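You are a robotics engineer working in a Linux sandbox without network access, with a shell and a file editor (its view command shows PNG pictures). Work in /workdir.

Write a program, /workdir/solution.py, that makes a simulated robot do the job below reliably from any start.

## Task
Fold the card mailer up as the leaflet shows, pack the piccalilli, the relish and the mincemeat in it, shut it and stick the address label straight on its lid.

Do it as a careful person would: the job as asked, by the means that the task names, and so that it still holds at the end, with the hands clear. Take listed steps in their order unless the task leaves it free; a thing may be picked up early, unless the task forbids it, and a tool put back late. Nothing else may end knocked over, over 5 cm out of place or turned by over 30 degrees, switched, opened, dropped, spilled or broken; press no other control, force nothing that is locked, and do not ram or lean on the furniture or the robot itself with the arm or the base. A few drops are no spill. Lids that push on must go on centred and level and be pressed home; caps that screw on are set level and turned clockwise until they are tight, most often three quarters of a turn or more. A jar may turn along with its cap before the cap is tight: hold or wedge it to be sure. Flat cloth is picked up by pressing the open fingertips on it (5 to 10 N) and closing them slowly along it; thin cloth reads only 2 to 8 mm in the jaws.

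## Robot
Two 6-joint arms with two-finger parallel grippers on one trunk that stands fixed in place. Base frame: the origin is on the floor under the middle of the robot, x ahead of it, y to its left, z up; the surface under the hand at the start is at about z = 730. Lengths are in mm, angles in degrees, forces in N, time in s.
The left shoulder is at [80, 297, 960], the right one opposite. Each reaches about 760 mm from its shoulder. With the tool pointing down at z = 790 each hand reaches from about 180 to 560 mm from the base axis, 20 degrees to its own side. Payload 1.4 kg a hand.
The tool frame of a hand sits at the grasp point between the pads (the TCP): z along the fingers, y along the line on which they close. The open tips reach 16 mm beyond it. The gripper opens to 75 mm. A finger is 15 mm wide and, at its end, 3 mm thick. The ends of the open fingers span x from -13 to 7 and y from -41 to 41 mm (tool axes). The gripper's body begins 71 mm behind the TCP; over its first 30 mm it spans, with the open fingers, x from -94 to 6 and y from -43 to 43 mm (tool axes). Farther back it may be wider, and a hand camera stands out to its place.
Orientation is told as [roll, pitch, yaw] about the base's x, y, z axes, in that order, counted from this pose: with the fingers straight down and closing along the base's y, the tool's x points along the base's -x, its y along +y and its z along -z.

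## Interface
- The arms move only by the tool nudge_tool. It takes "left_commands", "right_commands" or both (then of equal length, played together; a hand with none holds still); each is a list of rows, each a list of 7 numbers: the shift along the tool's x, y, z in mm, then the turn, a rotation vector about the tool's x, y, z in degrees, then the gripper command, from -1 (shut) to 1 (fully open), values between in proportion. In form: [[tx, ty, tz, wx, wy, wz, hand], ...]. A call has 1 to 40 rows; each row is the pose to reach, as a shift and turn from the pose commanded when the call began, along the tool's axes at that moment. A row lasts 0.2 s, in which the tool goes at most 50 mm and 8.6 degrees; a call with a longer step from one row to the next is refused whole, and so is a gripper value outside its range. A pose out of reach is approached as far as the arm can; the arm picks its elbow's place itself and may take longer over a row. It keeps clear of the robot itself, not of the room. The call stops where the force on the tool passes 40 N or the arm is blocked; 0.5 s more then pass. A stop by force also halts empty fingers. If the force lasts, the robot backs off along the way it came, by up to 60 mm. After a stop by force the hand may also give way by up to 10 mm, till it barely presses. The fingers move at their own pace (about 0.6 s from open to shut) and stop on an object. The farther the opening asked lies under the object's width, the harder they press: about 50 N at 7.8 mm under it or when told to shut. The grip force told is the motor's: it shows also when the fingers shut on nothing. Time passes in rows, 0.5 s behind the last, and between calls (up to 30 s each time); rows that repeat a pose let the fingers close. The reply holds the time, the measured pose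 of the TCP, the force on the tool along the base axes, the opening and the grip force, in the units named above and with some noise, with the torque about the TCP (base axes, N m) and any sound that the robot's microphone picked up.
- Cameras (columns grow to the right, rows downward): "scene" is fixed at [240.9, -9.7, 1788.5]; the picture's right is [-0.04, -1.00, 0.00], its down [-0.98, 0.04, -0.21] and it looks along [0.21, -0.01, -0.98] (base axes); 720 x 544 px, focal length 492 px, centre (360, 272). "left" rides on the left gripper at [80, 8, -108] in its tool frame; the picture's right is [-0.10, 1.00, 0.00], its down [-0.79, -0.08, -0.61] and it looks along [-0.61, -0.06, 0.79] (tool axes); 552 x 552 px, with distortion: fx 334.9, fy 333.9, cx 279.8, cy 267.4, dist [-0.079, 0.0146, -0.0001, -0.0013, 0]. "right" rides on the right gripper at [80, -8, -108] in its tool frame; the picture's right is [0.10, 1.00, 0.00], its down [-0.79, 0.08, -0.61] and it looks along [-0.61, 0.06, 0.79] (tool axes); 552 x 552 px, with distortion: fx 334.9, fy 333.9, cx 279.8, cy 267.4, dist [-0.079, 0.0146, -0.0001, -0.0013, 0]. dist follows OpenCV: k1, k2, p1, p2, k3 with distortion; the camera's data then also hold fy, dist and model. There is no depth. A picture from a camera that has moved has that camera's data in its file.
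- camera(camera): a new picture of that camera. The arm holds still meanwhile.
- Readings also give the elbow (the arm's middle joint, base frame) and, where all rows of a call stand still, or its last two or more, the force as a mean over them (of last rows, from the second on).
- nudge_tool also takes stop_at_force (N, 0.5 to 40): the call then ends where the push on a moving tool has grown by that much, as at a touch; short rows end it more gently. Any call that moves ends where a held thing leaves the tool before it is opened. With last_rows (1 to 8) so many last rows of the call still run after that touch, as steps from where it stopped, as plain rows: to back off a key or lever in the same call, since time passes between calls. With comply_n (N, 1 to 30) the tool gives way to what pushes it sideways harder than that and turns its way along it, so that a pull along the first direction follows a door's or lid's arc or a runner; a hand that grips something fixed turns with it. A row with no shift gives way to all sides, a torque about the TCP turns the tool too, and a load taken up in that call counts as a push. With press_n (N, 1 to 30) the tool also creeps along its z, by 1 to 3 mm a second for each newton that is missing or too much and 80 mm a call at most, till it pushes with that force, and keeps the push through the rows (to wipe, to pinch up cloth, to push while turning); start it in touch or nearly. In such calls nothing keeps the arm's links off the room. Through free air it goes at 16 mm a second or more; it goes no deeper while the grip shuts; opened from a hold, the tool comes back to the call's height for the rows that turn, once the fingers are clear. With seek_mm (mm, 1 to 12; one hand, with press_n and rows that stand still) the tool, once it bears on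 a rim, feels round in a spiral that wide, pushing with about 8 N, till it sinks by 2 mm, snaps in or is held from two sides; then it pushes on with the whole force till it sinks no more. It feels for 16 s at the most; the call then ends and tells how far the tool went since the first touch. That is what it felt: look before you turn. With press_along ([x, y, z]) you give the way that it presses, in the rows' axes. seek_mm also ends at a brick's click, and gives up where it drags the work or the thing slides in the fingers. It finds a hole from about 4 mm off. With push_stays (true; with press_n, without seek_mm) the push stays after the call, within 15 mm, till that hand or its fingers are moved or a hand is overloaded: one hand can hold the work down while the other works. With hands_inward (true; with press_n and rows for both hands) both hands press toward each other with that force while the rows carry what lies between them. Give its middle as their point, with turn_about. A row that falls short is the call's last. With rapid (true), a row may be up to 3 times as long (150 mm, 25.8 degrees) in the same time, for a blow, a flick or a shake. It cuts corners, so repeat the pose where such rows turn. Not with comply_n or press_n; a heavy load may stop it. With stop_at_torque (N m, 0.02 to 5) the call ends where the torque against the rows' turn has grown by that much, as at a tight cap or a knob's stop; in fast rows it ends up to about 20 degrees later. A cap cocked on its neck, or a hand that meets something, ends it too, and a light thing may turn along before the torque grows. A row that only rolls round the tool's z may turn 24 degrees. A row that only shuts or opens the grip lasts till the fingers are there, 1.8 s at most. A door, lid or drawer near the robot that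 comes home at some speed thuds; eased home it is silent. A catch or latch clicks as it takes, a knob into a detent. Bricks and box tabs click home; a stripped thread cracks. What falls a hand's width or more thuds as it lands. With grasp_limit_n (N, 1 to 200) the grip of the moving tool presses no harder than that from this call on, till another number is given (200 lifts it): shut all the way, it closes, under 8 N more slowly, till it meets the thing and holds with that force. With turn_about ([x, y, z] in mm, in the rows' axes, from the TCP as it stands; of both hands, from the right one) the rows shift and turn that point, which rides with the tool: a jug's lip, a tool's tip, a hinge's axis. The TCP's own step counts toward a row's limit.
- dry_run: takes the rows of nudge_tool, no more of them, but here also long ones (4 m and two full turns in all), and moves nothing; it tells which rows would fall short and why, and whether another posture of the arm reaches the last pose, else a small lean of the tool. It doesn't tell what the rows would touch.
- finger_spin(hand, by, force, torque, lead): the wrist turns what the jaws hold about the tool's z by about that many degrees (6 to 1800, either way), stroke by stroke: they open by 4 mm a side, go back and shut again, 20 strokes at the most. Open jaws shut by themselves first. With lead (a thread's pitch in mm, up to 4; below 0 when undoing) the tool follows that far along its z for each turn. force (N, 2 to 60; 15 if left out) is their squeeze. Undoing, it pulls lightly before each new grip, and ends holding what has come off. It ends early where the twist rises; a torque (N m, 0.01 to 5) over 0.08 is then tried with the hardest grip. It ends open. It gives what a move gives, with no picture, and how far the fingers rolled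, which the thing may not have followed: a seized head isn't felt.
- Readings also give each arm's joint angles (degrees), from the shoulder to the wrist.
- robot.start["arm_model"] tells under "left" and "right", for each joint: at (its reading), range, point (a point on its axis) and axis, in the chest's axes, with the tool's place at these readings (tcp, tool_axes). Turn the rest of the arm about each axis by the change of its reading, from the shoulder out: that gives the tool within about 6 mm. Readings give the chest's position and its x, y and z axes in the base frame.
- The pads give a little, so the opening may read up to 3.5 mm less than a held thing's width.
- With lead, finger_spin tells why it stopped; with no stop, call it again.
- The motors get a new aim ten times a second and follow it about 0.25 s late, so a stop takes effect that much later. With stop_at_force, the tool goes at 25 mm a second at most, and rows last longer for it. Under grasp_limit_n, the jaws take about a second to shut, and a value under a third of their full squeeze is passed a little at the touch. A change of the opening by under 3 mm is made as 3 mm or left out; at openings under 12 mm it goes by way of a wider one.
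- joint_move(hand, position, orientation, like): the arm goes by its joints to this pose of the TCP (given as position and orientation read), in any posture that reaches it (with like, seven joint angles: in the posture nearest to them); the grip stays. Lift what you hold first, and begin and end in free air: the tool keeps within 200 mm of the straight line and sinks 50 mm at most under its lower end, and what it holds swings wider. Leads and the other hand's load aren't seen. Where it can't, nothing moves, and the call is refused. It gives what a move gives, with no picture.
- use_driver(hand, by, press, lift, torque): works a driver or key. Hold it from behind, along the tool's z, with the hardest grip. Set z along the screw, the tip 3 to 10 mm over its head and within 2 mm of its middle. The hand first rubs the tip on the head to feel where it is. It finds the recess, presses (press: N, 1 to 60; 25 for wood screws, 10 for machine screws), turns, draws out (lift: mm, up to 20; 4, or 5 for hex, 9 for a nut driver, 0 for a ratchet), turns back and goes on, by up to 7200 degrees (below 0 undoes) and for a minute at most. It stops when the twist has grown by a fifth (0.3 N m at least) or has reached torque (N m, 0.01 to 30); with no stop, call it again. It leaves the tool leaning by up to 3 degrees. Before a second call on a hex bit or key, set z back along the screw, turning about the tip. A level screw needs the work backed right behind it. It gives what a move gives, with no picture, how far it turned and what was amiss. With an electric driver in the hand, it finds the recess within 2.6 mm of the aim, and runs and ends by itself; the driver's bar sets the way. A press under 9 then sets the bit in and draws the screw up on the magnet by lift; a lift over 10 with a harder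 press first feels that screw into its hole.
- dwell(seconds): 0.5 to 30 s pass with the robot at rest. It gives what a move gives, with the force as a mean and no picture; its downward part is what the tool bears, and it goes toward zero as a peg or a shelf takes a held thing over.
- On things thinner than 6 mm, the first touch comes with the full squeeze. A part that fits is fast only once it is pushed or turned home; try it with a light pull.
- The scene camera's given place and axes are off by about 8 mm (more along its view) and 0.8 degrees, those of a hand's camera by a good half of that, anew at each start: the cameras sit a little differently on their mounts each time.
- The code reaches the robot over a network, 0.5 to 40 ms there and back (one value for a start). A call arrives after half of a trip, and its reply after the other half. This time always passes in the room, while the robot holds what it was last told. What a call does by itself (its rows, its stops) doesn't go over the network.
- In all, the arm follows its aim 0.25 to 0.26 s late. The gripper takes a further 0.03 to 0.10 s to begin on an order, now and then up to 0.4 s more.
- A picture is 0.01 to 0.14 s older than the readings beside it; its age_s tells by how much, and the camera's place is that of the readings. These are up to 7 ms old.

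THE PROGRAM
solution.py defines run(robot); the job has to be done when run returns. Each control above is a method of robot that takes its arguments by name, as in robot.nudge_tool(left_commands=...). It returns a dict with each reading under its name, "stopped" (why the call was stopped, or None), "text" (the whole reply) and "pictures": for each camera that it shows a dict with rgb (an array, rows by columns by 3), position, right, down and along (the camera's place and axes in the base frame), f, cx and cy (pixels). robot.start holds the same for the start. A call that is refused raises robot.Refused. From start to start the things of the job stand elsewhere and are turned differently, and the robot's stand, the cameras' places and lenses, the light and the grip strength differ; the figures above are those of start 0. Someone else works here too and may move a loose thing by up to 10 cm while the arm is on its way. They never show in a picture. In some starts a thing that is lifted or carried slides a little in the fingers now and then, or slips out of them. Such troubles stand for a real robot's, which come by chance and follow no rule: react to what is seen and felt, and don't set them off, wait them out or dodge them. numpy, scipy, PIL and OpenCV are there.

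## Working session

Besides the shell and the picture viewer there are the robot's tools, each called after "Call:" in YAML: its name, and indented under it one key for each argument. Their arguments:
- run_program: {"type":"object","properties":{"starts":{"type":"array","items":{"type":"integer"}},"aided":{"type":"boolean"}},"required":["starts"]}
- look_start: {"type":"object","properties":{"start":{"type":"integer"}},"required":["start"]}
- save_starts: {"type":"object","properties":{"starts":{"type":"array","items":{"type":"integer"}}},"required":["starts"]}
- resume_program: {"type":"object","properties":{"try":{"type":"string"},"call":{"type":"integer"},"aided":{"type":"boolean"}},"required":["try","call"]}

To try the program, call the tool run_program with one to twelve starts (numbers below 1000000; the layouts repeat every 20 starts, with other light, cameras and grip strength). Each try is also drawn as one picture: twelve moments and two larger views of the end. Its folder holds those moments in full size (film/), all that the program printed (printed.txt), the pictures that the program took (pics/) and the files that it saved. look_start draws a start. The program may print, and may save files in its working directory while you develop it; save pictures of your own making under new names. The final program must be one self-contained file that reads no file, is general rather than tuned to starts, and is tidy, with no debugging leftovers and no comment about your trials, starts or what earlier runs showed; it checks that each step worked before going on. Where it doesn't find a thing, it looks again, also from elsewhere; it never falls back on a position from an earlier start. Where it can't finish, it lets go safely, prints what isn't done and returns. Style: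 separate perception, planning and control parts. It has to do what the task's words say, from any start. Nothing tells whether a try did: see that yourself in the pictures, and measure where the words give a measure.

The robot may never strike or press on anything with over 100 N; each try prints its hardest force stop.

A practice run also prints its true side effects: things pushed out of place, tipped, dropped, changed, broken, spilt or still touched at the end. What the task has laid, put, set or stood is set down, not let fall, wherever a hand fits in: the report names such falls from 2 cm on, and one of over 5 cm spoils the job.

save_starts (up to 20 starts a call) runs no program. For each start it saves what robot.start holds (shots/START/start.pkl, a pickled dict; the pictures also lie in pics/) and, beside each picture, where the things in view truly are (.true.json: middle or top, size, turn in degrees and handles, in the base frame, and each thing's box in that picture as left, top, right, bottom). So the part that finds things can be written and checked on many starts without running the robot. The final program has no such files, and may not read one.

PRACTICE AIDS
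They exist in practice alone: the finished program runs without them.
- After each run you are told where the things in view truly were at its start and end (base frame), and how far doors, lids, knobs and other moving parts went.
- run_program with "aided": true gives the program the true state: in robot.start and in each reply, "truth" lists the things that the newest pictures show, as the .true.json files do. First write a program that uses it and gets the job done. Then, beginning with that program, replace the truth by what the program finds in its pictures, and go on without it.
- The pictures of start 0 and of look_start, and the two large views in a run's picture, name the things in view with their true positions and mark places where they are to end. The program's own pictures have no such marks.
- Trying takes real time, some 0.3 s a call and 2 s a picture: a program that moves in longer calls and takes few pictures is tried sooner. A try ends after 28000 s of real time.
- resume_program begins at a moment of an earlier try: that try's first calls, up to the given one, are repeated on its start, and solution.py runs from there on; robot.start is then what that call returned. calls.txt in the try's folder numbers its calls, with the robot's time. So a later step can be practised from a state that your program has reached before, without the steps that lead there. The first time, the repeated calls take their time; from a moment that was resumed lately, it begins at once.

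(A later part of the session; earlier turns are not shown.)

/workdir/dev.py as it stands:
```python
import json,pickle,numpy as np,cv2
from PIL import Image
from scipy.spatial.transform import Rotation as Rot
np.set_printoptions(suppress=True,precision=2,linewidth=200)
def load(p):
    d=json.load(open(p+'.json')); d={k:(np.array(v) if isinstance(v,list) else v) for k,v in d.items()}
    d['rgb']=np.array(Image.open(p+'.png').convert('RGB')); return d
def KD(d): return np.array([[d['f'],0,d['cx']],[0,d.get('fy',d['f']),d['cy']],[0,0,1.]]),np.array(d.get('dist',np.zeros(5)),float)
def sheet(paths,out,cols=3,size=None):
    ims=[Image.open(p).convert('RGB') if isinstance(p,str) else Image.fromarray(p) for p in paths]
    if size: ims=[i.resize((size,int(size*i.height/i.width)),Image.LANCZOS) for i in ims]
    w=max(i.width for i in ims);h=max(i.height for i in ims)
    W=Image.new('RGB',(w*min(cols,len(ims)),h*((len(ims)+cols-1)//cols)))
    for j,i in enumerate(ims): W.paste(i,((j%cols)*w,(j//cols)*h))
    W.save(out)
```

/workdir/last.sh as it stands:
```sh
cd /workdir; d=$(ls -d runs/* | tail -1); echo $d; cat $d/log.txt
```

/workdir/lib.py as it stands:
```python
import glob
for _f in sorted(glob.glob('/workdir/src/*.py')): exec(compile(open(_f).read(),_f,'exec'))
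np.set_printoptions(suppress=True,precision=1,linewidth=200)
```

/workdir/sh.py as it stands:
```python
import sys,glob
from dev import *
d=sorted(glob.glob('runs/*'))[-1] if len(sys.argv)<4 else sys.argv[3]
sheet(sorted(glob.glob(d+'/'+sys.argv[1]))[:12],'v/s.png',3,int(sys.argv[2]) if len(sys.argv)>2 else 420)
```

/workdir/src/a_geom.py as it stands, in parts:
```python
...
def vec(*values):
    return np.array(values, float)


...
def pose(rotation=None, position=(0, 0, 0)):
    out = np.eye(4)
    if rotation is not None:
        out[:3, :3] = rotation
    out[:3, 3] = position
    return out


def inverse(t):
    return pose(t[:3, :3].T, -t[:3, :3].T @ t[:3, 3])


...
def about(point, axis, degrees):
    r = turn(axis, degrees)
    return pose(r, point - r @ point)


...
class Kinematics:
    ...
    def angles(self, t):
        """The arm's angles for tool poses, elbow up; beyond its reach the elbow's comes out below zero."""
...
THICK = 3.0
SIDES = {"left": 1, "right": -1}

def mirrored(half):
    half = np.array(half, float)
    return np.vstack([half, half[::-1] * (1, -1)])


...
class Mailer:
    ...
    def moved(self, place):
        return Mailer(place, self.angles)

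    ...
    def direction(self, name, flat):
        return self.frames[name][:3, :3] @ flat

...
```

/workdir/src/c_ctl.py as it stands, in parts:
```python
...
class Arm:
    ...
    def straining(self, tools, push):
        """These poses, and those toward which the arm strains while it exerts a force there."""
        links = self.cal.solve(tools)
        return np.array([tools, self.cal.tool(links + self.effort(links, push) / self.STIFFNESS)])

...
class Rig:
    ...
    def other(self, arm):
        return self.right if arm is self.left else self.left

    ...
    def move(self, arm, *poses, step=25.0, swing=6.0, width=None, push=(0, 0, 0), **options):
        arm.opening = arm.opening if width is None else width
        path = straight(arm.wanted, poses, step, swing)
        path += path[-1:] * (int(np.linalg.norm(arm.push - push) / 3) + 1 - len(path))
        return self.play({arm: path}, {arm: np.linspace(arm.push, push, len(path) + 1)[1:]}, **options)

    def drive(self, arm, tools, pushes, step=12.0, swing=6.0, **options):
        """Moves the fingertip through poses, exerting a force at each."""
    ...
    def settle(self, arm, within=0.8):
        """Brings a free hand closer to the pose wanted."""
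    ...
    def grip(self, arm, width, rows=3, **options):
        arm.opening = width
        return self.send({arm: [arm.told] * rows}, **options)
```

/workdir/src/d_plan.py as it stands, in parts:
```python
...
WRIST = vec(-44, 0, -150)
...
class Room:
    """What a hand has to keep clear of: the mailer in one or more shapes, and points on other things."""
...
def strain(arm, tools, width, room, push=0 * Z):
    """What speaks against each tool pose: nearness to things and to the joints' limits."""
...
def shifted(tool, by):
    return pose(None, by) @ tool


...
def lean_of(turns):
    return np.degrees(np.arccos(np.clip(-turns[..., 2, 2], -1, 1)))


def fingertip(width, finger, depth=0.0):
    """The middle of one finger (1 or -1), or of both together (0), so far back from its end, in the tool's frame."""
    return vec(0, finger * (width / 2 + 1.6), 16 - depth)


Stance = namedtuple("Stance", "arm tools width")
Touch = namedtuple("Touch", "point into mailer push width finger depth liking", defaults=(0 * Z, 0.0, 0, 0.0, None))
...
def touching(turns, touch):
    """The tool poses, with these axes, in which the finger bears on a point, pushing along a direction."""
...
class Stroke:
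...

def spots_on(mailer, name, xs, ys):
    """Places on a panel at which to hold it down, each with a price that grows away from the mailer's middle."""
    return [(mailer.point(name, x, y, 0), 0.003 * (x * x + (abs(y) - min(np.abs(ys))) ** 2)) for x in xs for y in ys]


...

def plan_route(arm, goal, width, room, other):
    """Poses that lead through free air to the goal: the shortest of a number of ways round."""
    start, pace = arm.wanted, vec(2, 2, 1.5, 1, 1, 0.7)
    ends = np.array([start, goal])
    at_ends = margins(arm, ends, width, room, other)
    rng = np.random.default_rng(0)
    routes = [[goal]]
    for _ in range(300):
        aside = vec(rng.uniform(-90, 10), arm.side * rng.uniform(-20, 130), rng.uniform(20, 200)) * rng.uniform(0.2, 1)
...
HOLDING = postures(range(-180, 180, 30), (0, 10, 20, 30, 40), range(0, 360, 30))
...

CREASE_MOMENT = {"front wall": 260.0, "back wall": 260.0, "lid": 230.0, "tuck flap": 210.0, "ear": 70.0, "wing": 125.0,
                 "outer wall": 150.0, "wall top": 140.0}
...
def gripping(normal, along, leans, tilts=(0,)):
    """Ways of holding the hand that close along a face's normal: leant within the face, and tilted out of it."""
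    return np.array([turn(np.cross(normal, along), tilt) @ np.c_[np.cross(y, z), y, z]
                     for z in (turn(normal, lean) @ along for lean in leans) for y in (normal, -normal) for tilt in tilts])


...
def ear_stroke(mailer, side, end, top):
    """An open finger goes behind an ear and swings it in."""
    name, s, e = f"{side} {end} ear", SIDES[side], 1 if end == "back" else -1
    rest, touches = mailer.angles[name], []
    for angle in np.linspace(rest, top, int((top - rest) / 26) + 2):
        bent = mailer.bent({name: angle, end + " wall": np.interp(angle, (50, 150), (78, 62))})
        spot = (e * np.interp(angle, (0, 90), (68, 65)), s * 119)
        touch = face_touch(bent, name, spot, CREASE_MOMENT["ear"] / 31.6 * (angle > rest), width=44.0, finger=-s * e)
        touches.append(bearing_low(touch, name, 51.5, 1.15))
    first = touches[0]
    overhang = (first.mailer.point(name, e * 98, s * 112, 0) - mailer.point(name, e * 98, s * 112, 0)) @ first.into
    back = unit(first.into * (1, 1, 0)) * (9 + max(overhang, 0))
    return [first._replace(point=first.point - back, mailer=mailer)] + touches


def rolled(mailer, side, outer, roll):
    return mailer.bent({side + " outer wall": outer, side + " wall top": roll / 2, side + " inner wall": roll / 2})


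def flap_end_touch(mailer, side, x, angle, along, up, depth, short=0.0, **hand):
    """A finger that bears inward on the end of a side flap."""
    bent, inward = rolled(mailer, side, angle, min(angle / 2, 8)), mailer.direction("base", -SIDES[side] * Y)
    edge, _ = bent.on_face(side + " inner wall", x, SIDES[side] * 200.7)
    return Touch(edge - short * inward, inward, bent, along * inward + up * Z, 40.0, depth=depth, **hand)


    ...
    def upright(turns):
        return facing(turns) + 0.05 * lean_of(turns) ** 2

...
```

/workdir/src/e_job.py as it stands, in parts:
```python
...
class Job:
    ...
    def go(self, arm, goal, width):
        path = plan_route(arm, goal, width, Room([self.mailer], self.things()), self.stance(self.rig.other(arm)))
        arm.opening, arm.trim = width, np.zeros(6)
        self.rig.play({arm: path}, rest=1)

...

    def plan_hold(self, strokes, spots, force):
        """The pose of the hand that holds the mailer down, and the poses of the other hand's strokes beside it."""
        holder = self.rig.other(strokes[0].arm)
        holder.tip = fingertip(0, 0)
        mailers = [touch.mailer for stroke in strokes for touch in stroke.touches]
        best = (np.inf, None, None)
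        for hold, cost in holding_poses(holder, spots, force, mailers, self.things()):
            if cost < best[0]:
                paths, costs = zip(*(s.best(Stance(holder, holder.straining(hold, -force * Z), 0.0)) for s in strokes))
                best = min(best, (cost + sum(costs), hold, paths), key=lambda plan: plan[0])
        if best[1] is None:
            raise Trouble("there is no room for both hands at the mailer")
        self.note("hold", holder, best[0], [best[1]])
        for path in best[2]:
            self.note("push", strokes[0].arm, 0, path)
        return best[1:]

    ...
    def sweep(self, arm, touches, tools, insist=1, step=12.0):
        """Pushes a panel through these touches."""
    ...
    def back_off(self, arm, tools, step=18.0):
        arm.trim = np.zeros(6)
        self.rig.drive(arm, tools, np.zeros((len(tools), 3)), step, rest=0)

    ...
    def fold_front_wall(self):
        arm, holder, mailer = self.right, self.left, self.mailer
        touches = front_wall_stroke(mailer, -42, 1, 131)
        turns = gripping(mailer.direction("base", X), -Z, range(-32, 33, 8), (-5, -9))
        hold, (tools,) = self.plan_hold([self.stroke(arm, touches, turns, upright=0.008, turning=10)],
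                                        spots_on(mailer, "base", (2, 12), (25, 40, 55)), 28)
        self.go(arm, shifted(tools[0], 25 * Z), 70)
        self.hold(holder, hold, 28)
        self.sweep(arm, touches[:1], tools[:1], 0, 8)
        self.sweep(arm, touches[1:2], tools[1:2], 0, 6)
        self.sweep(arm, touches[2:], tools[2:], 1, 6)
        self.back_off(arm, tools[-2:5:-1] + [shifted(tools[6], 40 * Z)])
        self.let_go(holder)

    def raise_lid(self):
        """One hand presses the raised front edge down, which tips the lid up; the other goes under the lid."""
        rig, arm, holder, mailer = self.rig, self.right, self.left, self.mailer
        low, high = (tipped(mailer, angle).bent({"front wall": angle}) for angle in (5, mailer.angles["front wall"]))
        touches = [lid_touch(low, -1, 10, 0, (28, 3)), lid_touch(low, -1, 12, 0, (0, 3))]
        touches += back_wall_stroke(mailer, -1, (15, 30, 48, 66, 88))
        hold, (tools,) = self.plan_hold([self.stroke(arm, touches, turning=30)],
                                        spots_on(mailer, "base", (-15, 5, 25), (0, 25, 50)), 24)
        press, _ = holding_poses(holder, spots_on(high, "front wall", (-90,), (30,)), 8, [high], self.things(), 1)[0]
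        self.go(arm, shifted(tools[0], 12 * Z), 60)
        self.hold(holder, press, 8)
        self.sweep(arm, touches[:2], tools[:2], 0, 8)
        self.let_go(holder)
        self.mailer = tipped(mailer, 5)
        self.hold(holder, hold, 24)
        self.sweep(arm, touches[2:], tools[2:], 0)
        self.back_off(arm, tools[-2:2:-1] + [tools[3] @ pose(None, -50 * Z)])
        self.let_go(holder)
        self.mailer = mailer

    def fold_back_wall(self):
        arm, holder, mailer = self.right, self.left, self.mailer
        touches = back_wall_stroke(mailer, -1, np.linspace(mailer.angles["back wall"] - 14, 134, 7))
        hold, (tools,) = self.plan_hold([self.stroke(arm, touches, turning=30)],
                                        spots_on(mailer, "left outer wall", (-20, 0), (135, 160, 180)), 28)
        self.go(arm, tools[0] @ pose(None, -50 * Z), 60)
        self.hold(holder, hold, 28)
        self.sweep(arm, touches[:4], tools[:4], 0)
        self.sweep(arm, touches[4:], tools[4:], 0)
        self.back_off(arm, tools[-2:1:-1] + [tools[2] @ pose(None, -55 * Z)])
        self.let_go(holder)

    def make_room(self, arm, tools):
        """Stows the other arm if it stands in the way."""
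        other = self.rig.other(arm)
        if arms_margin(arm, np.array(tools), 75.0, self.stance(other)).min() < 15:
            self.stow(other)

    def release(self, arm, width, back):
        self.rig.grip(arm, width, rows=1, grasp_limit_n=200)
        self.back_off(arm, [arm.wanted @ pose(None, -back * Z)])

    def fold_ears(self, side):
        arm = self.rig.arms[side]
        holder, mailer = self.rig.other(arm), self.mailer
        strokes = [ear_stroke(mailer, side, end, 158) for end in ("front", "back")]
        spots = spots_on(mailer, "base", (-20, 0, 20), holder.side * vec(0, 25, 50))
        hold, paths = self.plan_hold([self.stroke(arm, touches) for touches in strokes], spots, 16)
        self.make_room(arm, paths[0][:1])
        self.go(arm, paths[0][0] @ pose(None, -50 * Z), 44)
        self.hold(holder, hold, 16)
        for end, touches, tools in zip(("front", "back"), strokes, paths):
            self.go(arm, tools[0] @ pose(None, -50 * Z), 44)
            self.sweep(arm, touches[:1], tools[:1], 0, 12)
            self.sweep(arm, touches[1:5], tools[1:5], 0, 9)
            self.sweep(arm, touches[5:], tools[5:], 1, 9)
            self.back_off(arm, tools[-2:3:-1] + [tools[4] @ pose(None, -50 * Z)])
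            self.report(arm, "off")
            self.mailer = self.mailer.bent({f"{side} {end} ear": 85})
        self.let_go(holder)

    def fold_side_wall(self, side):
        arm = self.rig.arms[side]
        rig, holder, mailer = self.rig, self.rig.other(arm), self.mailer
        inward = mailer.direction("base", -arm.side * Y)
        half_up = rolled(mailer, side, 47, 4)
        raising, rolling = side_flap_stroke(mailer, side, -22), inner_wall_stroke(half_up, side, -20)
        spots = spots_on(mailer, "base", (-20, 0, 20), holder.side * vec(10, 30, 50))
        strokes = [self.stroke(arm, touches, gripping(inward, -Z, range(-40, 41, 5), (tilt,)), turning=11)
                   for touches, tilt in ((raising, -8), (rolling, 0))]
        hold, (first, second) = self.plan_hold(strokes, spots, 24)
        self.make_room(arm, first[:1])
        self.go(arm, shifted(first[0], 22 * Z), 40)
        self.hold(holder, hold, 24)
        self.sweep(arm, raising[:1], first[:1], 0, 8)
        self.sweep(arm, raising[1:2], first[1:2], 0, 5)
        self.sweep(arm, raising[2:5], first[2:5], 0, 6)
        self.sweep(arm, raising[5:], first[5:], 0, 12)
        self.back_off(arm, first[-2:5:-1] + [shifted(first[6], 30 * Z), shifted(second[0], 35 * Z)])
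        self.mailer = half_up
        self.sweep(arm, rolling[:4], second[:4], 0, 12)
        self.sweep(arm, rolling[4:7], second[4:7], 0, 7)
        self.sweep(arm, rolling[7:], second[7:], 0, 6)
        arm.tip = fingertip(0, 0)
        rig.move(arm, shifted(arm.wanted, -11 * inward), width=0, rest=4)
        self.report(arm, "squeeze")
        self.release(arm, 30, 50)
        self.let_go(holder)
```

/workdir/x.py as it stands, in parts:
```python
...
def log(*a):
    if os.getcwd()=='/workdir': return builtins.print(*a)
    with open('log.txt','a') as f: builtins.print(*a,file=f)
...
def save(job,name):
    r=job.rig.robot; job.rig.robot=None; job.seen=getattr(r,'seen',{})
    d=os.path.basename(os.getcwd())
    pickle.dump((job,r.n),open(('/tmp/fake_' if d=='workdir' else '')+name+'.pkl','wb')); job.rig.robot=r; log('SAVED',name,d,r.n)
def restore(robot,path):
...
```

View /workdir/v/s.png

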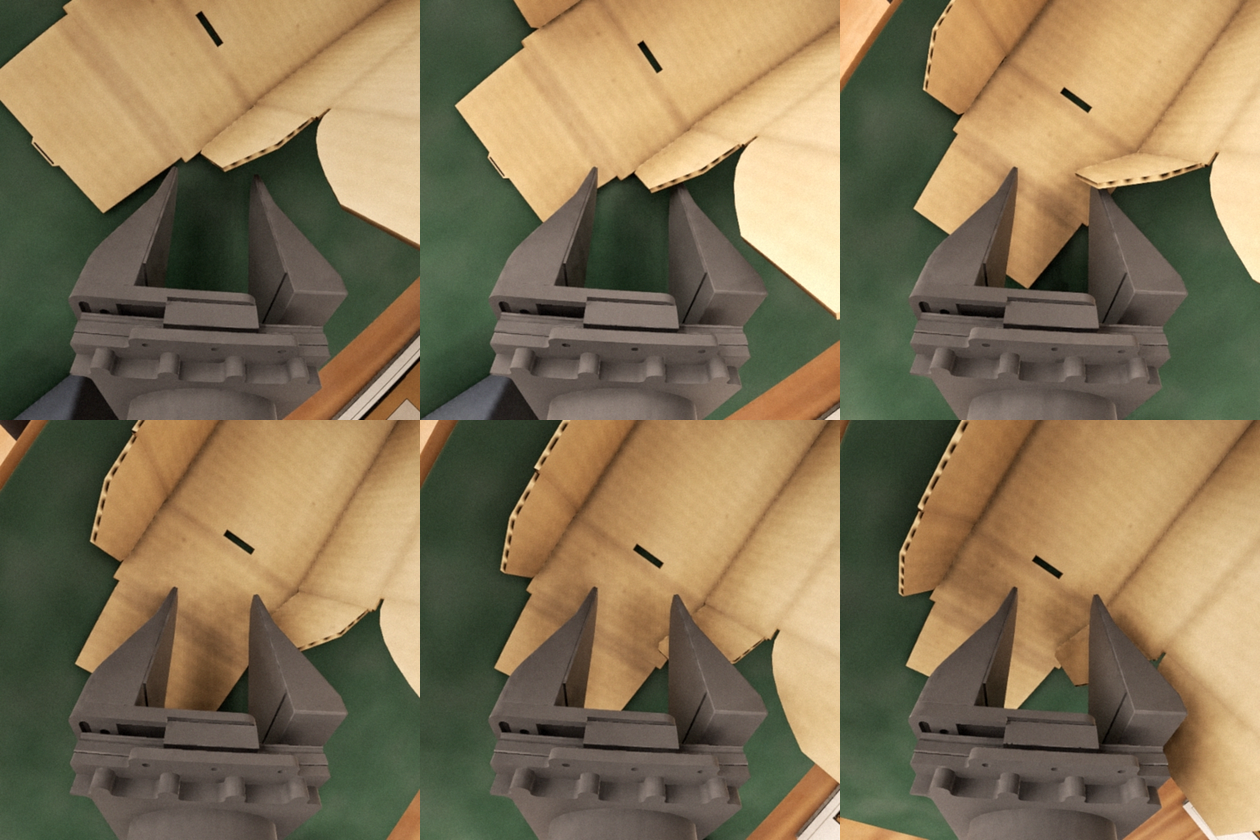

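```bash
cd /workdir && sed -i 's/"ear": 70.0/"ear": 25.0/; s/(68, 65)), s \* 119)/(69, 66)), s * 117)/; s/CREASE_MOMENT\["ear"\] \/ 31.6 \* (angle > rest)/CREASE_MOMENT["ear"] \/ 30 * (angle - rest) \/ 110/' src/d_plan.py && cat > solution.py <<'E'
import sys; sys.path.insert(0,'/workdir')
from x import *
def run(robot):
    job=restore(robot,'035_start2/b'); rig=job.rig
    job.right.unsure=robot is not None
    job.fold_ears('right'); job.observe({'back wall':55,'front wall':60}); save(job,'c1')
    job.fold_ears('left'); job.observe()
    save(job,'c')
    if min(v for k,v in job.mailer.angles.items() if 'ear' in k)<60: return
    for side in ('left',): job.fold_side_wall(side); job.mailer=rolled(job.mailer,side,90,180); job.observe(); save(job,side)
    log('time',rig.reply['time'])
if __name__=='__main__': run(None)
E
time python solution.py
```

```text
   hold l 39 60/20/-60
   push r 0 -60/22/80 -60/22/60 -40/22/80 -60/22/80 -80/12/100 -80/12/120 -80/22/100
   push r 0 -40/32/120 -40/32/140 -60/32/100 -60/22/100 -60/12/100 -80/12/100
SAVED c1 workdir 119
   hold r 37 -60/20/30
   push l 0 60/22/-80 60/32/-60 60/22/-80 40/22/-100 60/22/-100 60/22/-120
   push l 0 100/45/-120 80/32/-100 60/32/-100 60/22/-100 60/12/-80 60/22/-80 60/32/-80
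SAVED c workdir 134
   hold r 13 0/20/60
   push l 0 1/8/-89
   push l 0 1/5/1 1/10/1 1/5/1 1/0/0 1/5/-179 1/10/-179
SAVED left workdir 149
time 108.0
real	0m14.252s
user	0m13.658s
sys	0m0.752s
```

Call:
resume_program:
  try: "035_start2"
  call: 105
  aided: true

```text
start 2: the program ran to its end; ended at 405 s after 51 calls; force stops 0; side effects: none; picture: runs/041_start2/film.png
truly, at the start (base frame, mm): card mailer middle [347.0, -30.0, 740.0], turned -90.0 degrees; piccalilli middle [340.0, 287.0, 758.0], turned 177.0 degrees; card mailer inside top [351.0, -30.0, 742.0], turned -90.0 degrees; relish middle [282.0, 208.0, 758.0], turned -91.0 degrees; mincemeat middle [600.0, 274.0, 758.0], turned -96.0 degrees; address label middle [461.0, -365.0, 814.0], turned -90.0 degrees; card mailer left inner wall middle [348.0, 147.0, 740.0], turned to -0.0 degrees (shut 90.0, open 0.0); card mailer right outer wall middle [346.0, -147.0, 740.0], turned to 0.0 degrees (shut 90.0, open 0.0); card mailer right front ear middle [270.0, -139.0, 740.0], turned to -0.0 degrees (shut 90.0, open 0.0); card mailer front wall middle [269.0, -29.0, 740.0], turned to 0.0 degrees (shut 90.0, open 0.0); card mailer right wall top middle [346.0, -177.0, 740.0], turned to -0.0 degrees (shut 90.0, open 0.0); card mailer left wall top middle [348.0, 118.0, 740.0], turned to -0.0 degrees (shut 90.0, open 0.0); card mailer right inner wall middle [346.0, -206.0, 740.0], turned to -0.0 degrees (shut 90.0, open 0.0); card mailer right back ear middle [423.0, -140.0, 740.0], turned to 0.0 degrees (shut 90.0, open 0.0); card mailer left outer wall middle [347.0, 88.0, 740.0], turned to 0.0 degrees (shut 90.0, open 0.0); card mailer back wall middle [425.0, -30.0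, 740.0], turned to -0.0 degrees (shut 90.0, open 0.0)
truly, at the end (base frame, mm): card mailer middle [348.0, -29.0, 740.0], turned -90.0 degrees; piccalilli middle [341.0, 287.0, 758.0], turned 177.0 degrees; card mailer inside top [352.0, -29.0, 742.0], turned -90.0 degrees; relish middle [282.0, 208.0, 758.0], turned -91.0 degrees; mincemeat middle [600.0, 274.0, 758.0], turned -96.0 degrees; address label middle [461.0, -365.0, 814.0], turned -90.0 degrees; card mailer left front ear middle [305.0, 61.0, 773.0], turned to 83.1 degrees (shut 90.0, open 0.0); card mailer right back ear middle [396.0, -118.0, 774.0], turned to 84.7 degrees (shut 90.0, open 0.0); card mailer back wall middle [415.0, -28.0, 762.0], turned to 55.6 degrees (shut 90.0, open 0.0); card mailer right front ear middle [305.0, -124.0, 772.0], turned to 71.1 degrees (shut 90.0, open 0.0); card mailer front wall middle [285.0, -29.0, 764.0], turned to 63.4 degrees (shut 90.0, open 0.0); parcel project board middle [414.0, -30.0, 734.0], turned -90.0 degrees; card mailer right outer wall middle [349.0, -146.0, 741.0], turned to 0.1 degrees (shut 90.0, open 0.0); card mailer left outer wall middle [347.0, 89.0, 741.0], turned to 0.5 degrees (shut 90.0, open 0.0); card mailer left back ear middle [395.0, 64.0, 774.0], turned to 76.9 degrees (shut 90.0, open 0.0); card mailer left wall top middle [347.0, 119.0, 741.0], turned to -0.5 degrees (shut 90.0, open 0.0)
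truly, parts that move: card mailer left inner wall turns from 90 (shut) to 0 (open) degrees: -0 at the start, -0.5 to 0.4 on the way, -0.5 at the end; card mailer right outer wall turns from 90 (shut) to 0 (open) degrees: 0 at the start, 0 to 0.1 on the way, 0.1 at the end; card mailer right front ear turns from 90 (shut) to 0 (open) degrees: -0 at the start, -0.9 to 161.7 on the way, 71.1 at the end; card mailer front wall turns from 90 (shut) to 0 (open) degrees: 0 at the start, 0 to 76.3 on the way, 63.4 at the end; card mailer right wall top turns from 90 (shut) to 0 (open) degrees: -0 at the start, -0 to -0 on the way, -0 at the end; card mailer left wall top turns from 90 (shut) to 0 (open) degrees: -0 at the start, -0.5 to -0 on the way, -0.5 at the end; card mailer right inner wall turns from 90 (shut) to 0 (open) degrees: -0 at the start, -0 to -0 on the way, -0 at the end; card mailer right back ear turns from 90 (shut) to 0 (open) degrees: 0 at the start, -1.2 to 158.9 on the way, 84.7 at the end
```

```bash
cd /workdir && sh last.sh
```

```text
runs/041_start2
   hold l 39 60/20/-60
   push r 0 -60/22/80 -60/22/60 -40/22/80 -60/22/80 -80/12/100 -80/12/120 -80/22/100
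   push r 0 -40/32/120 -40/32/140 -60/32/100 -60/22/100 -60/12/100 -80/12/100
sweep t=297 r [ -78. -118.   15.] miss [-3. -1.  0.] felt [ 0.  1. -1.] w44 M[348, -29, 740] y-90 t0 bw=68 fw=73
sweep t=300 r [ -38. -110.   17.] miss [-7. -4. -2.] felt [ 1.  2. -1.] w44 M[348, -29, 740] y-90 t0 bw=68 fw=76 rfe=50
sweep t=304 r [-48. -62.  15.] miss [-4. -0. -3.] felt [-0.  1.  2.] w44 M[348, -29, 740] y-90 t0 bw=68 fw=65 rfe=162
off t=306 r [ -28. -124.   64.] miss [ 7.  0. -2.] felt [-1. -1.  2.] w44 M[348, -29, 740] y-90 t0 bw=68 fw=67 rfe=66
sweep t=313 r [  80. -116.   17.] miss [-1.  0.  3.] felt [0. 0. 0.] w44 M[348, -29, 740] y-90 t0 bw=68 fw=67
sweep t=316 r [  32. -107.   18.] miss [-1. -0. -1.] felt [-1.  0. -0.] w44 M[348, -29, 740] y-90 t0 bw=70 fw=67 rbe=61 rfe=67
sweep t=319 r [ 48. -63.  20.] miss [ 3. -2.  1.] felt [ 1.  2. -1.] w44 M[348, -29, 740] y-90 t0 bw=54 fw=64 rbe=159 rfe=85
off t=322 r [  41. -127.   64.] miss [ 5. -1. -1.] felt [-1. -0.  1.] w44 M[348, -29, 740] y-90 t0 bw=54 fw=62 rbe=85 rfe=73
observe 0.6 M[348, -29, 740] y-90 t0 bw=54 fw=62 rbe=85 rfe=73
SAVED c1 041_start2 123
   hold r 37 -60/20/30
   push l 0 60/22/-60 60/32/-60 60/22/-80 40/22/-100 60/22/-100 60/22/-120
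   push l 0 100/45/-120 80/32/-100 60/32/-100 60/22/-100 60/12/-80 60/22/-80 60/32/-80
sweep t=343 l [-82. 115.  15.] miss [ 1. -2.  1.] felt [ 0. -0.  1.] w44 M[348, -29, 740] y-90 t0 bw=54 fw=62 rfe=73
sweep t=346 l [-37. 110.  16.] miss [-5.  4. -3.] felt [ 0. -1.  0.] w44 M[348, -29, 740] y-90 t0 bw=54 fw=74 lfe=54 rfe=71
sweep t=350 l [-45.  63.  19.] miss [-2.  1. -0.] felt [-1. -1. -0.] w44 M[348, -29, 740] y-90 t0 bw=54 fw=63 lfe=156 rfe=71
off t=352 l [-24. 121.  64.] miss [ 5. -3. -2.] felt [-0.  1.  1.] w44 M[348, -29, 740] y-90 t0 bw=54 fw=63 lfe=83 rfe=71
sweep t=357 l [ 87. 116.  16.] miss [-1. -0.  1.] felt [0. 0. 1.] w44 M[348, -29, 740] y-90 t0 bw=54 fw=63 rfe=71
sweep t=361 l [ 30. 108.  16.] miss [-2.  1. -3.] felt [-0. -0. -0.] w44 M[348, -29, 740] y-90 t0 bw=73 fw=63 lbe=63 lfe=83 rfe=71
sweep t=364 l [41. 69. 19.] miss [-3.  7. -0.] felt [ 4. -9. -8.] w44 M[348, -29, 740] y-90 t0 bw=57 fw=63 lbe=146 lfe=83 rfe=71
off t=367 l [ 42. 126.  64.] miss [ 6.  1. -2.] felt [-1.  0.  0.] w44 M[348, -29, 740] y-90 t0 bw=56 fw=63 lbe=77 lfe=83 rfe=71
observe 0.6 M[348, -29, 740] y-90 t0 bw=56 fw=63 lbe=77 lfe=83 rbe=85 rfe=71
SAVED c 041_start2 140
   hold r 14 0/20/60
   push l 0 1/8/-89
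   push l 0 1/5/1 1/10/1 1/5/1 1/10/1 1/15/1 1/20/1
sweep t=380 l [-24. 216.  -3.] miss [-2.  2. -0.] felt [ 0. -0. -3.] w40 M[348, -29, 740] y-90 t0 bw=56 fw=63 lfe=83 rbe=85 rfe=71
sweep t=381 l [-20. 203.  -2.] miss [2. 1. 1.] felt [-0. -7. -2.] w41 M[348, -29, 740] y-90 t0 bw=56 fw=63 lfe=83 rbe=85 rfe=71
sweep t=384 l [-15. 167.  53.] miss [  7. -22.   1.] felt [-0. -0.  2.] w40 M[348, -29, 740] y-90 t0 bw=56 fw=63 lfe=83 rbe=85 rfe=71
sweep t=388 l [-20.  78. 112.] miss [  2. -10.   4.] felt [-0. -0. -1.] w40 M[348, -29, 740] y-90 t0 bw=56 fw=63 lbe=77 lfe=83 rbe=85 rfe=71
sweep t=394 l [-18.  80. 110.] miss [  2. -11.   2.] felt [-0.  0.  1.] w40 M[348, -29, 740] y-90 t0 bw=56 fw=63 lbe=77 lfe=83 rbe=85 rfe=71
sweep t=396 l [-26.  63.  48.] miss [ -6.   8. -11.] felt [ 0.  0. -0.] w40 M[348, -29, 740] y-90 t0 bw=56 fw=63 lbe=77 lfe=83 rbe=85 rfe=71
sweep t=398 l [-33.  67.   8.] miss [-13.  12. -16.] felt [0. 0. 2.] w40 M[348, -29, 740] y-90 t0 bw=56 fw=63 lbe=77 lfe=83 rbe=85 rfe=71
squeeze t=400 l [-33.  88.   9.] miss [-13.   1. -15.] felt [0. 2. 8.] w2 M[348, -29, 740] y-90 t0 bw=56 fw=63 lbe=77 lfe=90 rbe=85 rfe=71
observe 0.6 M[348, -29, 740] y-90 t0 bw=56 fw=63 lbe=77 lfe=83 rbe=85 rfe=71
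SAVED left 041_start2 156
time 405.0
```

```bash
cd /workdir && python - <<'E'
p='src/d_plan.py'; s=open(p).read()
a=s.index('def spots_on'); b=s.index('def plan_route')
s=s[:a]+'''Holds = namedtuple("Holds", "tools prices force width")


def pressing(mailer, name, xs, ys, force):
    """Ways of holding a panel down with the fingertips, at a price that grows away from the mailer's middle."""
    spots = [(x, y) for x in xs for y in ys]
    tools = np.concatenate([touching(HOLDING, Touch(mailer.point(name, x, y, 0), -Z, None)) for x, y in spots])
    prices = np.repeat([0.003 * (x * x + (abs(y) - min(np.abs(ys))) ** 2) for x, y in spots], len(HOLDING))
    return Holds(tools, prices + 0.012 * lean_of(tools[:, :3, :3]) ** 2, force, 0.0)


def by_front_wall(mailer, ys, force):
    """Ways of gripping the upright front wall from above."""
    turns = gripping(mailer.direction("base", X), -Z, range(-40, 41, 8))
    tools = np.concatenate([touching(turns, Touch(mailer.point("base", -51.5, y, 19), 0 * Z, None)) for y in ys])
    return Holds(tools, 0.004 * lean_of(tools[:, :3, :3]) ** 2, force, 8.0)


def holding_poses(arm, holds, room, count=14):
    """Good and unlike poses among the holds, with their costs."""
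    tools = holds.tools
    cost = holds.prices + strain(arm, shifted(tools, 3 * Z), holds.width, room, -holds.force * Z)
    wrists, found = tools[:, :3, :3] @ WRIST + tools[:, :3, 3], []
    while len(found) < count and cost.min() < 150:
        best = (cost - 0.03 * len(found) * arm.side * wrists[:, 1]).argmin()
        found.append((tools[best], cost[best]))
        cost[(np.linalg.norm(wrists - wrists[best], axis=1) < 30) & (tools[:, :3, 0] @ tools[best, :3, 0] > 0.6)] = np.inf
    return found


'''+s[b:]
a=s.index('def flap_end_touch')
s=s[:a]+'''def heeled(mailer, side, angle):
    """The mailer with one side raised, resting on the end of the other side's flap or on that side's wall."""
    s = SIDES[side]
    far = 92 if mailer.angles[other_side(side) + " outer wall"] > 45 else 202
    return mailer.moved(mailer.place @ about(vec(0, -s * far, -THICK), s * X, angle))


def side_wall_stroke(mailer, side, x):
    """The shut fingers go under a side flap and raise it; then the inner finger rolls it over and down, till the
    hand stands astride the wall."""
    s, name = SIDES[side], side + " inner wall"
    inward = mailer.direction("base", -s * Y)

    def leaning(angle):
        def cost(turns):
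            off = np.degrees(np.arcsin(turns[:, :, 2] @ inward)) - angle
            return np.where((-s * turns[:, :, 1] @ inward > 0) & (np.abs(off) < 13), 0.05 * off ** 2, np.inf)
        return cost

    def touch(outer, roll, point, force, lean, width):
        bent = rolled(mailer, side, outer, roll)
        on_face, into = bent.on_face(name, x, s * 181)
        point = on_face if point is None else mailer.point("base", x, s * point[0], point[1])
        return Touch(point, into, bent, force * into, width, -s, 0.0, leaning(lean))

    return [touch(*step) for step in (
        (22, 0, (176, 7), 0, 48, 0.0), (36, 0, (160, 32), 1, 48, 0.0), (60, 2, None, 1.2, 44, 0.0),
        (76, 4, None, 1.5, 36, 0.0), (90, 6, None, 1.5, 26, 0.0), (90, 36, None, 3, 14, 0.0), (90, 66, None, 3.5, 4, 0.0),
        (90, 66, None, 3.5, 0, 40.0), (90, 92, None, 3.5, 0, 40.0), (90, 122, (55, 40), 2, 0, 40.0),
        (90, 138, (55, 24), 1, 0, 40.0))]
'''
open(p,'w').write(s)
p='src/a_geom.py'; s=open(p).read()
s=s.replace('''def mirrored(half):''','''def other_side(side):
    return "left" if side == "right" else "right"


def mirrored(half):''')
open(p,'w').write(s)
p='src/e_job.py'; s=open(p).read()
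s=s.replace("def plan_hold(self, strokes, spots, force):","def plan_hold(self, strokes, holds):")
s=s.replace('''        mailers = [touch.mailer for stroke in strokes for touch in stroke.touches]
''','''        room = Room([touch.mailer for stroke in strokes for touch in stroke.touches], self.things())
''')
s=s.replace("holding_poses(holder, spots, force, mailers, self.things())","holding_poses(holder, holds, room)")
s=s.replace('''                paths, costs = zip(*(s.best(Stance(holder, holder.straining(hold, -force * Z), 0.0)) for s in strokes))
''','''                stance = Stance(holder, holder.straining(hold, -holds.force * Z), holds.width)
                paths, costs = zip(*(stroke.best(stance) for stroke in strokes))
''')
s=s.replace('spots_on(mailer, "base", (2, 12), (25, 40, 55)), 28)','pressing(mailer, "base", (2, 12), (25, 40, 55), 28))')
s=s.replace('spots_on(mailer, "base", (-15, 5, 25), (0, 25, 50)), 24)','pressing(mailer, "base", (-15, 5, 25), (0, 25, 50), 24))')
s=s.replace('holding_poses(holder, spots_on(high, "front wall", (-90,), (30,)), 8, [high], self.things(), 1)[0]','holding_poses(holder, pressing(high, "front wall", (-90,), (30,), 8), Room([high], self.things()), 1)[0]')
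s=s.replace('spots_on(mailer, "left outer wall", (-20, 0), (135, 160, 180)), 28)','pressing(mailer, "left outer wall", (-20, 0), (135, 160, 180), 28))')
s=s.replace('''        spots = spots_on(mailer, "base", (-20, 0, 20), holder.side * vec(0, 25, 50))
        hold, paths = self.plan_hold([self.stroke(arm, touches) for touches in strokes], spots, 16)''','''        holds = pressing(mailer, "base", (-20, 0, 20), holder.side * vec(0, 25, 50), 16)
        hold, paths = self.plan_hold([self.stroke(arm, touches) for touches in strokes], holds)''')
a=s.index('    def fold_side_wall')
s=s[:a]+'''    def take_wall(self, arm, tool):
        """Grips the front wall, which sets it upright."""
        mailer = self.mailer
        arm.tip = fingertip(0, 0)
        astride = shifted(tool, mailer.direction("base", -X) * 24 * math.cos(math.radians(mailer.angles["front wall"])))
        self.go(arm, astride @ pose(None, -55 * Z), 56)
        self.rig.drive(arm, [astride], [0 * Z])
        self.rig.move(arm, tool, width=20, step=4)
        self.rig.settle(arm, 1.5)
        self.rig.grip(arm, 0)
        self.mailer = mailer.bent({"front wall": 90})
        self.report(arm, "took")

    def carry(self, arm, place, force=0.0):
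        """Moves the mailer, which this hand holds, to a place."""
        self.rig.drive(arm, [place @ inverse(self.mailer.place) @ arm.wanted], [-force * Z], step=8, swing=2)
        self.mailer = self.mailer.moved(place)
        self.report(arm, "carry")

    def fold_side_wall(self, side):
        arm = self.rig.arms[side]
        rig, holder, mailer = self.rig, self.rig.other(arm), self.mailer.bent({"front wall": 90})
        inward = mailer.direction("base", -arm.side * Y)
        touches = side_wall_stroke(mailer, side, -24)
        stroke = self.stroke(arm, touches, gripping(inward, -Z, range(-40, 41, 5), range(-56, 57, 4)), upright=0, turning=18)
        hold, (tools,) = self.plan_hold([stroke], by_front_wall(mailer, holder.side * vec(24, 36, 48), 6))
        self.make_room(holder, [hold])
        self.take_wall(holder, hold)
        self.carry(holder, heeled(mailer, side, 8.5).place)
        self.go(arm, tools[0] @ pose(None, -55 * Z), 0)
        self.sweep(arm, touches[:1], tools[:1], 0)
        self.carry(holder, mailer.place, 6)
        self.sweep(arm, touches[1:3], tools[1:3], 0)
        self.sweep(arm, touches[3:5], tools[3:5], 0)
        self.sweep(arm, touches[5:7], tools[5:7], 0, 7)
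        arm.opening = 40
        self.sweep(arm, touches[7:9], tools[7:9], 0, 10)
        self.sweep(arm, touches[9:], tools[9:], 0, 6)
        arm.tip = fingertip(0, 0)
        rig.move(arm, shifted(arm.wanted, -11 * inward), width=0, rest=4)
        self.report(arm, "squeeze")
        self.release(arm, 30, 50)
        rig.move(holder, holder.wanted)
        self.release(holder, 30, 50)
'''
open(p,'w').write(s)
E
cat > solution.py <<'E'
import sys; sys.path.insert(0,'/workdir')
from x import *
def run(robot):
    job=restore(robot,'041_start2/c'); rig=job.rig
    for side in ('right',): job.fold_side_wall(side); job.mailer=rolled(job.mailer,side,90,180); job.observe(); save(job,side)
    log('time',rig.reply['time'])
if __name__=='__main__': run(None)
E
time python solution.py
```

```text
   hold l 7 -89/32/-89
   push r 0 -7/54/72 -3/45/76 -3/37/74 -3/31/61 -2/22/46 0/16/15 1/15/1 -2/23/30
SAVED right workdir 160
time 43.4
real	0m1.329s
user	0m1.338s
sys	0m0.105s
```

Call:
resume_program:
  try: "041_start2"
  call: 140
  aided: true

```text
start 2: the program ran to its end; ended at 417 s after 22 calls; force stops 0; side effects: none; picture: runs/042_start2/film.png
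truly, at the start (base frame, mm): card mailer middle [347.0, -30.0, 740.0], turned -90.0 degrees; piccalilli middle [340.0, 287.0, 758.0], turned 177.0 degrees; card mailer inside top [351.0, -30.0, 742.0], turned -90.0 degrees; relish middle [282.0, 208.0, 758.0], turned -91.0 degrees; mincemeat middle [600.0, 274.0, 758.0], turned -96.0 degrees; address label middle [461.0, -365.0, 814.0], turned -90.0 degrees; card mailer left inner wall middle [348.0, 147.0, 740.0], turned to -0.0 degrees (shut 90.0, open 0.0); card mailer right outer wall middle [346.0, -147.0, 740.0], turned to 0.0 degrees (shut 90.0, open 0.0); card mailer right front ear middle [270.0, -139.0, 740.0], turned to -0.0 degrees (shut 90.0, open 0.0); card mailer front wall middle [269.0, -29.0, 740.0], turned to 0.0 degrees (shut 90.0, open 0.0); card mailer right wall top middle [346.0, -177.0, 740.0], turned to -0.0 degrees (shut 90.0, open 0.0); card mailer left wall top middle [348.0, 118.0, 740.0], turned to -0.0 degrees (shut 90.0, open 0.0); card mailer right inner wall middle [346.0, -206.0, 740.0], turned to -0.0 degrees (shut 90.0, open 0.0); card mailer right back ear middle [423.0, -140.0, 740.0], turned to 0.0 degrees (shut 90.0, open 0.0); card mailer left outer wall middle [347.0, 88.0, 740.0], turned to 0.0 degrees (shut 90.0, open 0.0); card mailer back wall middle [425.0, -30.0, 740.0], turned to -0.0 degrees (shut 90.0, open 0.0)
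truly, at the end (base frame, mm): card mailer middle [354.0, -26.0, 740.0], turned -90.0 degrees; piccalilli middle [341.0, 287.0, 758.0], turned 177.0 degrees; card mailer inside top [358.0, -26.0, 742.0], turned -90.0 degrees; relish middle [282.0, 208.0, 758.0], turned -91.0 degrees; mincemeat middle [600.0, 274.0, 758.0], turned -96.0 degrees; address label middle [461.0, -365.0, 814.0], turned -90.0 degrees; card mailer left front ear middle [317.0, 64.0, 771.0], turned to 83.0 degrees (shut 90.0, open 0.0); card mailer right front ear middle [317.0, -115.0, 771.0], turned to 85.2 degrees (shut 90.0, open 0.0); card mailer front wall middle [295.0, -26.0, 766.0], turned to 73.4 degrees (shut 90.0, open 0.0); card mailer right outer wall middle [354.0, -144.0, 741.0], turned to 0.2 degrees (shut 90.0, open 0.0); card mailer left outer wall middle [354.0, 91.0, 741.0], turned to 0.7 degrees (shut 90.0, open 0.0); card mailer right wall top middle [354.0, -173.0, 742.0], turned to 26.9 degrees (shut 90.0, open 0.0); card mailer right back ear middle [401.0, -116.0, 774.0], turned to 84.6 degrees (shut 90.0, open 0.0); card mailer left back ear middle [401.0, 66.0, 773.0], turned to 76.8 degrees (shut 90.0, open 0.0); card mailer right inner wall middle [354.0, -199.0, 755.0], turned to -0.9 degrees (shut 90.0, open 0.0); card mailer left wall top middle [354.0, 121.0, 741.0], turned to 0.7 degrees (shut 90.0, open 0.0)
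truly, parts that move: card mailer left inner wall turns from 90 (shut) to 0 (open) degrees: -0 at the start, -0 to 0.4 on the way, 0.4 at the end; card mailer right outer wall turns from 90 (shut) to 0 (open) degrees: 0 at the start, 0 to 8.5 on the way, 0.2 at the end; card mailer right front ear turns from 90 (shut) to 0 (open) degrees: -0 at the start, -0.9 to 161.7 on the way, 85.2 at the end; card mailer front wall turns from 90 (shut) to 0 (open) degrees: 0 at the start, 0 to 90.1 on the way, 73.4 at the end; card mailer right wall top turns from 90 (shut) to 0 (open) degrees: -0 at the start, -0 to 27 on the way, 26.9 at the end; card mailer left wall top turns from 90 (shut) to 0 (open) degrees: -0 at the start, -0.4 to 0.7 on the way, 0.7 at the end; card mailer right inner wall turns from 90 (shut) to 0 (open) degrees: -0 at the start, -0.9 to 3.6 on the way, -0.9 at the end; card mailer right back ear turns from 90 (shut) to 0 (open) degrees: 0 at the start, -1.2 to 158.9 on the way, 84.6 at the end
```

```bash
cd /workdir && sh last.sh; python sh.py 'film/*.png' 420
```

```text
runs/042_start2
   hold l 7 -89/32/-89
   push r 0 -7/54/72 -3/45/76 -3/37/74 -3/31/61 -2/22/46 0/16/15 1/15/1 -2/23/30
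took t=390 l [-48.  46.  20.] miss [ 4. -2.  1.] felt [-0.  0.  0.] w2 M[355, -29, 741] y-90 t0 bw=56 fw=89 lbe=77 lfe=83 rbe=85 rfe=71
carry t=392 l [-51.  53.  15.] miss [ 1.  5. -4.] felt [-0. -0.  2.] w2 M[353, -20, 759] y-89 t9 bw=56 fw=84 lbe=77 lfe=83 low=5 rbe=85 rfe=71
sweep t=397 r [ -27. -172.  -50.] miss [-3.  2.  1.] felt [ 0. -0.  0.] w0 M[353, -20, 759] y-89 t9 bw=56 fw=84 lbe=77 lfe=83 low=5 rfe=71
carry t=399 l [-51.  53.  21.] miss [1. 5. 2.] felt [  0.  -2. -10.] w2 M[351, -22, 740] y-90 t0 bw=56 fw=90 lbe=77 lfe=83 rfe=71 riw=4 row=8 rwt=4
sweep t=401 r [ -21. -132.   80.] miss [3. 6. 5.] felt [-1. -1.  1.] w0 M[352, -22, 740] y-89 t0 fw=90 lbe=77 lfe=83 rbe=85 rfe=72 rwt=27
sweep t=403 r [-27. -83.  91.] miss [-3.  8.  2.] felt [ 0. -0.  0.] w0 M[352, -22, 740] y-89 t0 fw=90 lbe=77 lfe=83 rbe=85 rfe=72 rwt=27
sweep t=405 r [-26. -54.  71.] miss [-2.  7. -3.] felt [ 0. -0. -1.] w0 M[352, -22, 740] y-89 t0 bw=56 fw=90 lbe=77 lfe=83 rbe=85 rfe=72 rwt=27
sweep t=406 r [-33. -63.  52.] miss [-9. -7. -7.] felt [ 0. -0. -1.] w40 M[352, -22, 740] y-89 t0 fw=90 lbe=77 lfe=83 rbe=85 rfe=72 rwt=27
sweep t=408 r [-30. -63.  21.] miss [ -6. -10.  -4.] felt [ 0.  1. -1.] w40 M[352, -22, 740] y-89 t0 fw=90 lbe=77 lfe=83 rbe=85 rfe=72 rwt=27
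squeeze t=410 r [-29. -82.  19.] miss [-5.  3. -2.] felt [-1. -1.  5.] w6 M[353, -27, 741] y-89 t0 fw=89 lbe=77 lfe=83 rbe=85 rfe=90 rwt=27
observe 0.0 M[354, -26, 740] y-90 t0 fw=73 lbe=77 lfe=83 rbe=85 rfe=85 rwt=27
SAVED right 042_start2 162
time 416.9
```

```bash
cd /workdir && python - <<'E'
p='src/d_plan.py'; s=open(p).read()
a=s.index('def side_wall_stroke')
s=s[:a]+'''def side_touches(mailer, side, x, steps):
    """Touches of the outer finger at a side flap. A step gives the fingertip's place (out, up), the hand's lean and
    opening, its inward force, and the angles that the flap then has."""
    s = SIDES[side]
    inward = mailer.direction("base", -s * Y)

    def leaning(angle):
        def cost(turns):
            off = np.degrees(np.arcsin(-s * turns[:, 2, 1])) - angle
            return np.where((s * turns[:, :, 1] @ inward < 0) & (np.abs(off) < 3), 0.1 * off ** 2, np.inf)
        return cost

    return [Touch(mailer.point("base", x, s * out, up), 0 * Z, rolled(mailer, side, outer, roll), force * inward, width,
                  s, 0.0, leaning(lean)) for out, up, lean, width, force, outer, roll in steps]


RAISE_SIDE = ((184, 6, 52, 0, 0, 30, 0), (128, 10, 52, 0, 0, 27, 30), (120, 27, 48, 0, 1.5, 52, 25),
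              (108, 37, 44, 0, 2.5, 73, 25), (93, 40, 40, 0, 3.5, 90, 25))
ROLL_SIDE = ((176, 26, 52, 42, 0, 50, 25), (128, 29, 52, 42, 0, 56, 90), (108, 36, 44, 42, 1, 72, 85),
             (91, 41, 28, 42, 2.5, 90, 85), (92, 36, 12, 42, 2.5, 90, 110), (93, 27, 0, 32, 2.5, 90, 140),
             (93, 18, 0, 22, 2, 90, 162))
'''
open(p,'w').write(s)
p='src/e_job.py'; s=open(p).read()
a=s.index('    def fold_side_wall')
s=s[:a]+'''    def fold_side_wall(self, side):
        arm = self.rig.arms[side]
        rig, holder, mailer = self.rig, self.rig.other(arm), self.mailer.bent({"front wall": 90})
        raising, rolling = (side_touches(mailer, side, -20, steps) for steps in (RAISE_SIDE, ROLL_SIDE))
        turns = gripping(mailer.direction("base", Y), -Z, range(-40, 41, 5), range(-56, 57, 4))
        hold, (first, second) = self.plan_hold([self.stroke(arm, t, turns, turning=22) for t in (raising, rolling)],
                                               by_front_wall(mailer, holder.side * vec(24, 36, 48), 6))
        self.make_room(holder, [hold])
        self.take_wall(holder, hold)
        self.carry(holder, heeled(mailer, side, 8.5).place)
        self.go(arm, first[0] @ pose(None, -55 * Z), 0)
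        self.sweep(arm, raising[:2], first[:2], 0)
        self.carry(holder, mailer.place, 6)
        self.sweep(arm, raising[2:], first[2:])
        self.back_off(arm, first[-2:1:-1] + second[:1])
        self.report(arm, "back")
        for part in (slice(0, 1), slice(1, 2), slice(2, 3), slice(3, 4), slice(4, 5), slice(5, 6), slice(6, 7)):
            arm.opening = rolling[part][0].width
            self.sweep(arm, rolling[part], second[part], 0, 8)
        rig.move(arm, shifted(arm.wanted, mailer.direction("base", arm.side * 6 * Y)), width=0, rest=4)
        self.report(arm, "squeeze")
        self.release(arm, 30, 50)
        rig.move(holder, holder.wanted)
        self.release(holder, 30, 50)
'''
open(p,'w').write(s)
E
time python solution.py
```

```text
   hold l 335 -89/32/-89
   push r 0 -4/53/78 -2/52/84 1/48/91 1/44/91 1/40/91
   push r 0 1/52/91 1/44/91 1/28/91 1/12/91 1/0/0
SAVED right workdir 164
time 47.8
real	0m0.954s
user	0m1.026s
sys	0m0.080s
```

Call:
resume_program:
  try: "041_start2"
  call: 140
  aided: true

```text
start 2: the program ran to its end; ended at 422 s after 27 calls; force stops 0; side effects: parcel right inner is still touched; picture: runs/043_start2/film.png
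truly, at the start (base frame, mm): card mailer middle [347.0, -30.0, 740.0], turned -90.0 degrees; piccalilli middle [340.0, 287.0, 758.0], turned 177.0 degrees; card mailer inside top [351.0, -30.0, 742.0], turned -90.0 degrees; relish middle [282.0, 208.0, 758.0], turned -91.0 degrees; mincemeat middle [600.0, 274.0, 758.0], turned -96.0 degrees; address label middle [461.0, -365.0, 814.0], turned -90.0 degrees; card mailer left inner wall middle [348.0, 147.0, 740.0], turned to -0.0 degrees (shut 90.0, open 0.0); card mailer right outer wall middle [346.0, -147.0, 740.0], turned to 0.0 degrees (shut 90.0, open 0.0); card mailer right front ear middle [270.0, -139.0, 740.0], turned to -0.0 degrees (shut 90.0, open 0.0); card mailer front wall middle [269.0, -29.0, 740.0], turned to 0.0 degrees (shut 90.0, open 0.0); card mailer right wall top middle [346.0, -177.0, 740.0], turned to -0.0 degrees (shut 90.0, open 0.0); card mailer left wall top middle [348.0, 118.0, 740.0], turned to -0.0 degrees (shut 90.0, open 0.0); card mailer right inner wall middle [346.0, -206.0, 740.0], turned to -0.0 degrees (shut 90.0, open 0.0); card mailer right back ear middle [423.0, -140.0, 740.0], turned to 0.0 degrees (shut 90.0, open 0.0); card mailer left outer wall middle [347.0, 88.0, 740.0], turned to 0.0 degrees (shut 90.0, open 0.0); card mailer back wall middle [425.0, -30.0, 740.0], turned to -0.0 degrees (shut 90.0, open 0.0)
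truly, at the end (base frame, mm): card mailer middle [357.0, -22.0, 740.0], turned -90.0 degrees; piccalilli middle [341.0, 287.0, 758.0], turned 177.0 degrees; card mailer inside top [361.0, -22.0, 742.0], turned -90.0 degrees; relish middle [282.0, 208.0, 758.0], turned -91.0 degrees; mincemeat middle [600.0, 274.0, 758.0], turned -96.0 degrees; address label middle [461.0, -365.0, 814.0], turned -90.0 degrees; card mailer right inner wall middle [358.0, -115.0, 802.0], turned to 66.0 degrees (shut 90.0, open 0.0); card mailer right wall top middle [358.0, -139.0, 790.0], turned to 33.0 degrees (shut 90.0, open 0.0); card mailer left front ear middle [319.0, 68.0, 771.0], turned to 83.0 degrees (shut 90.0, open 0.0); card mailer right front ear middle [320.0, -111.0, 771.0], turned to 85.2 degrees (shut 90.0, open 0.0); card mailer right outer wall middle [358.0, -126.0, 764.0], turned to 59.8 degrees (shut 90.0, open 0.0); card mailer right back ear middle [403.0, -111.0, 774.0], turned to 84.3 degrees (shut 90.0, open 0.0); card mailer front wall middle [298.0, -22.0, 766.0], turned to 73.4 degrees (shut 90.0, open 0.0); card mailer left outer wall middle [357.0, 96.0, 741.0], turned to 0.5 degrees (shut 90.0, open 0.0); card mailer left back ear middle [403.0, 71.0, 773.0], turned to 76.8 degrees (shut 90.0, open 0.0); card mailer left wall top middle [356.0, 126.0, 741.0], turned to 0.7 degrees (shut 90.0, open 0.0)
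truly, parts that move: card mailer left inner wall turns from 90 (shut) to 0 (open) degrees: -0 at the start, -0 to 0.4 on the way, 0.4 at the end; card mailer right outer wall turns from 90 (shut) to 0 (open) degrees: 0 at the start, 0 to 90.8 on the way, 59.8 at the end; card mailer right front ear turns from 90 (shut) to 0 (open) degrees: -0 at the start, -0 to 100.4 on the way, 85.2 at the end; card mailer front wall turns from 90 (shut) to 0 (open) degrees: 0 at the start, 0 to 89.5 on the way, 73.4 at the end; card mailer right wall top turns from 90 (shut) to 0 (open) degrees: -0 at the start, -0 to 58.2 on the way, 33 at the end; card mailer left wall top turns from 90 (shut) to 0 (open) degrees: -0 at the start, -0.4 to 0.7 on the way, 0.7 at the end; card mailer right inner wall turns from 90 (shut) to 0 (open) degrees: -0 at the start, -0 to 112.7 on the way, 66 at the end; card mailer right back ear turns from 90 (shut) to 0 (open) degrees: 0 at the start, 0 to 96.7 on the way, 84.3 at the end
```

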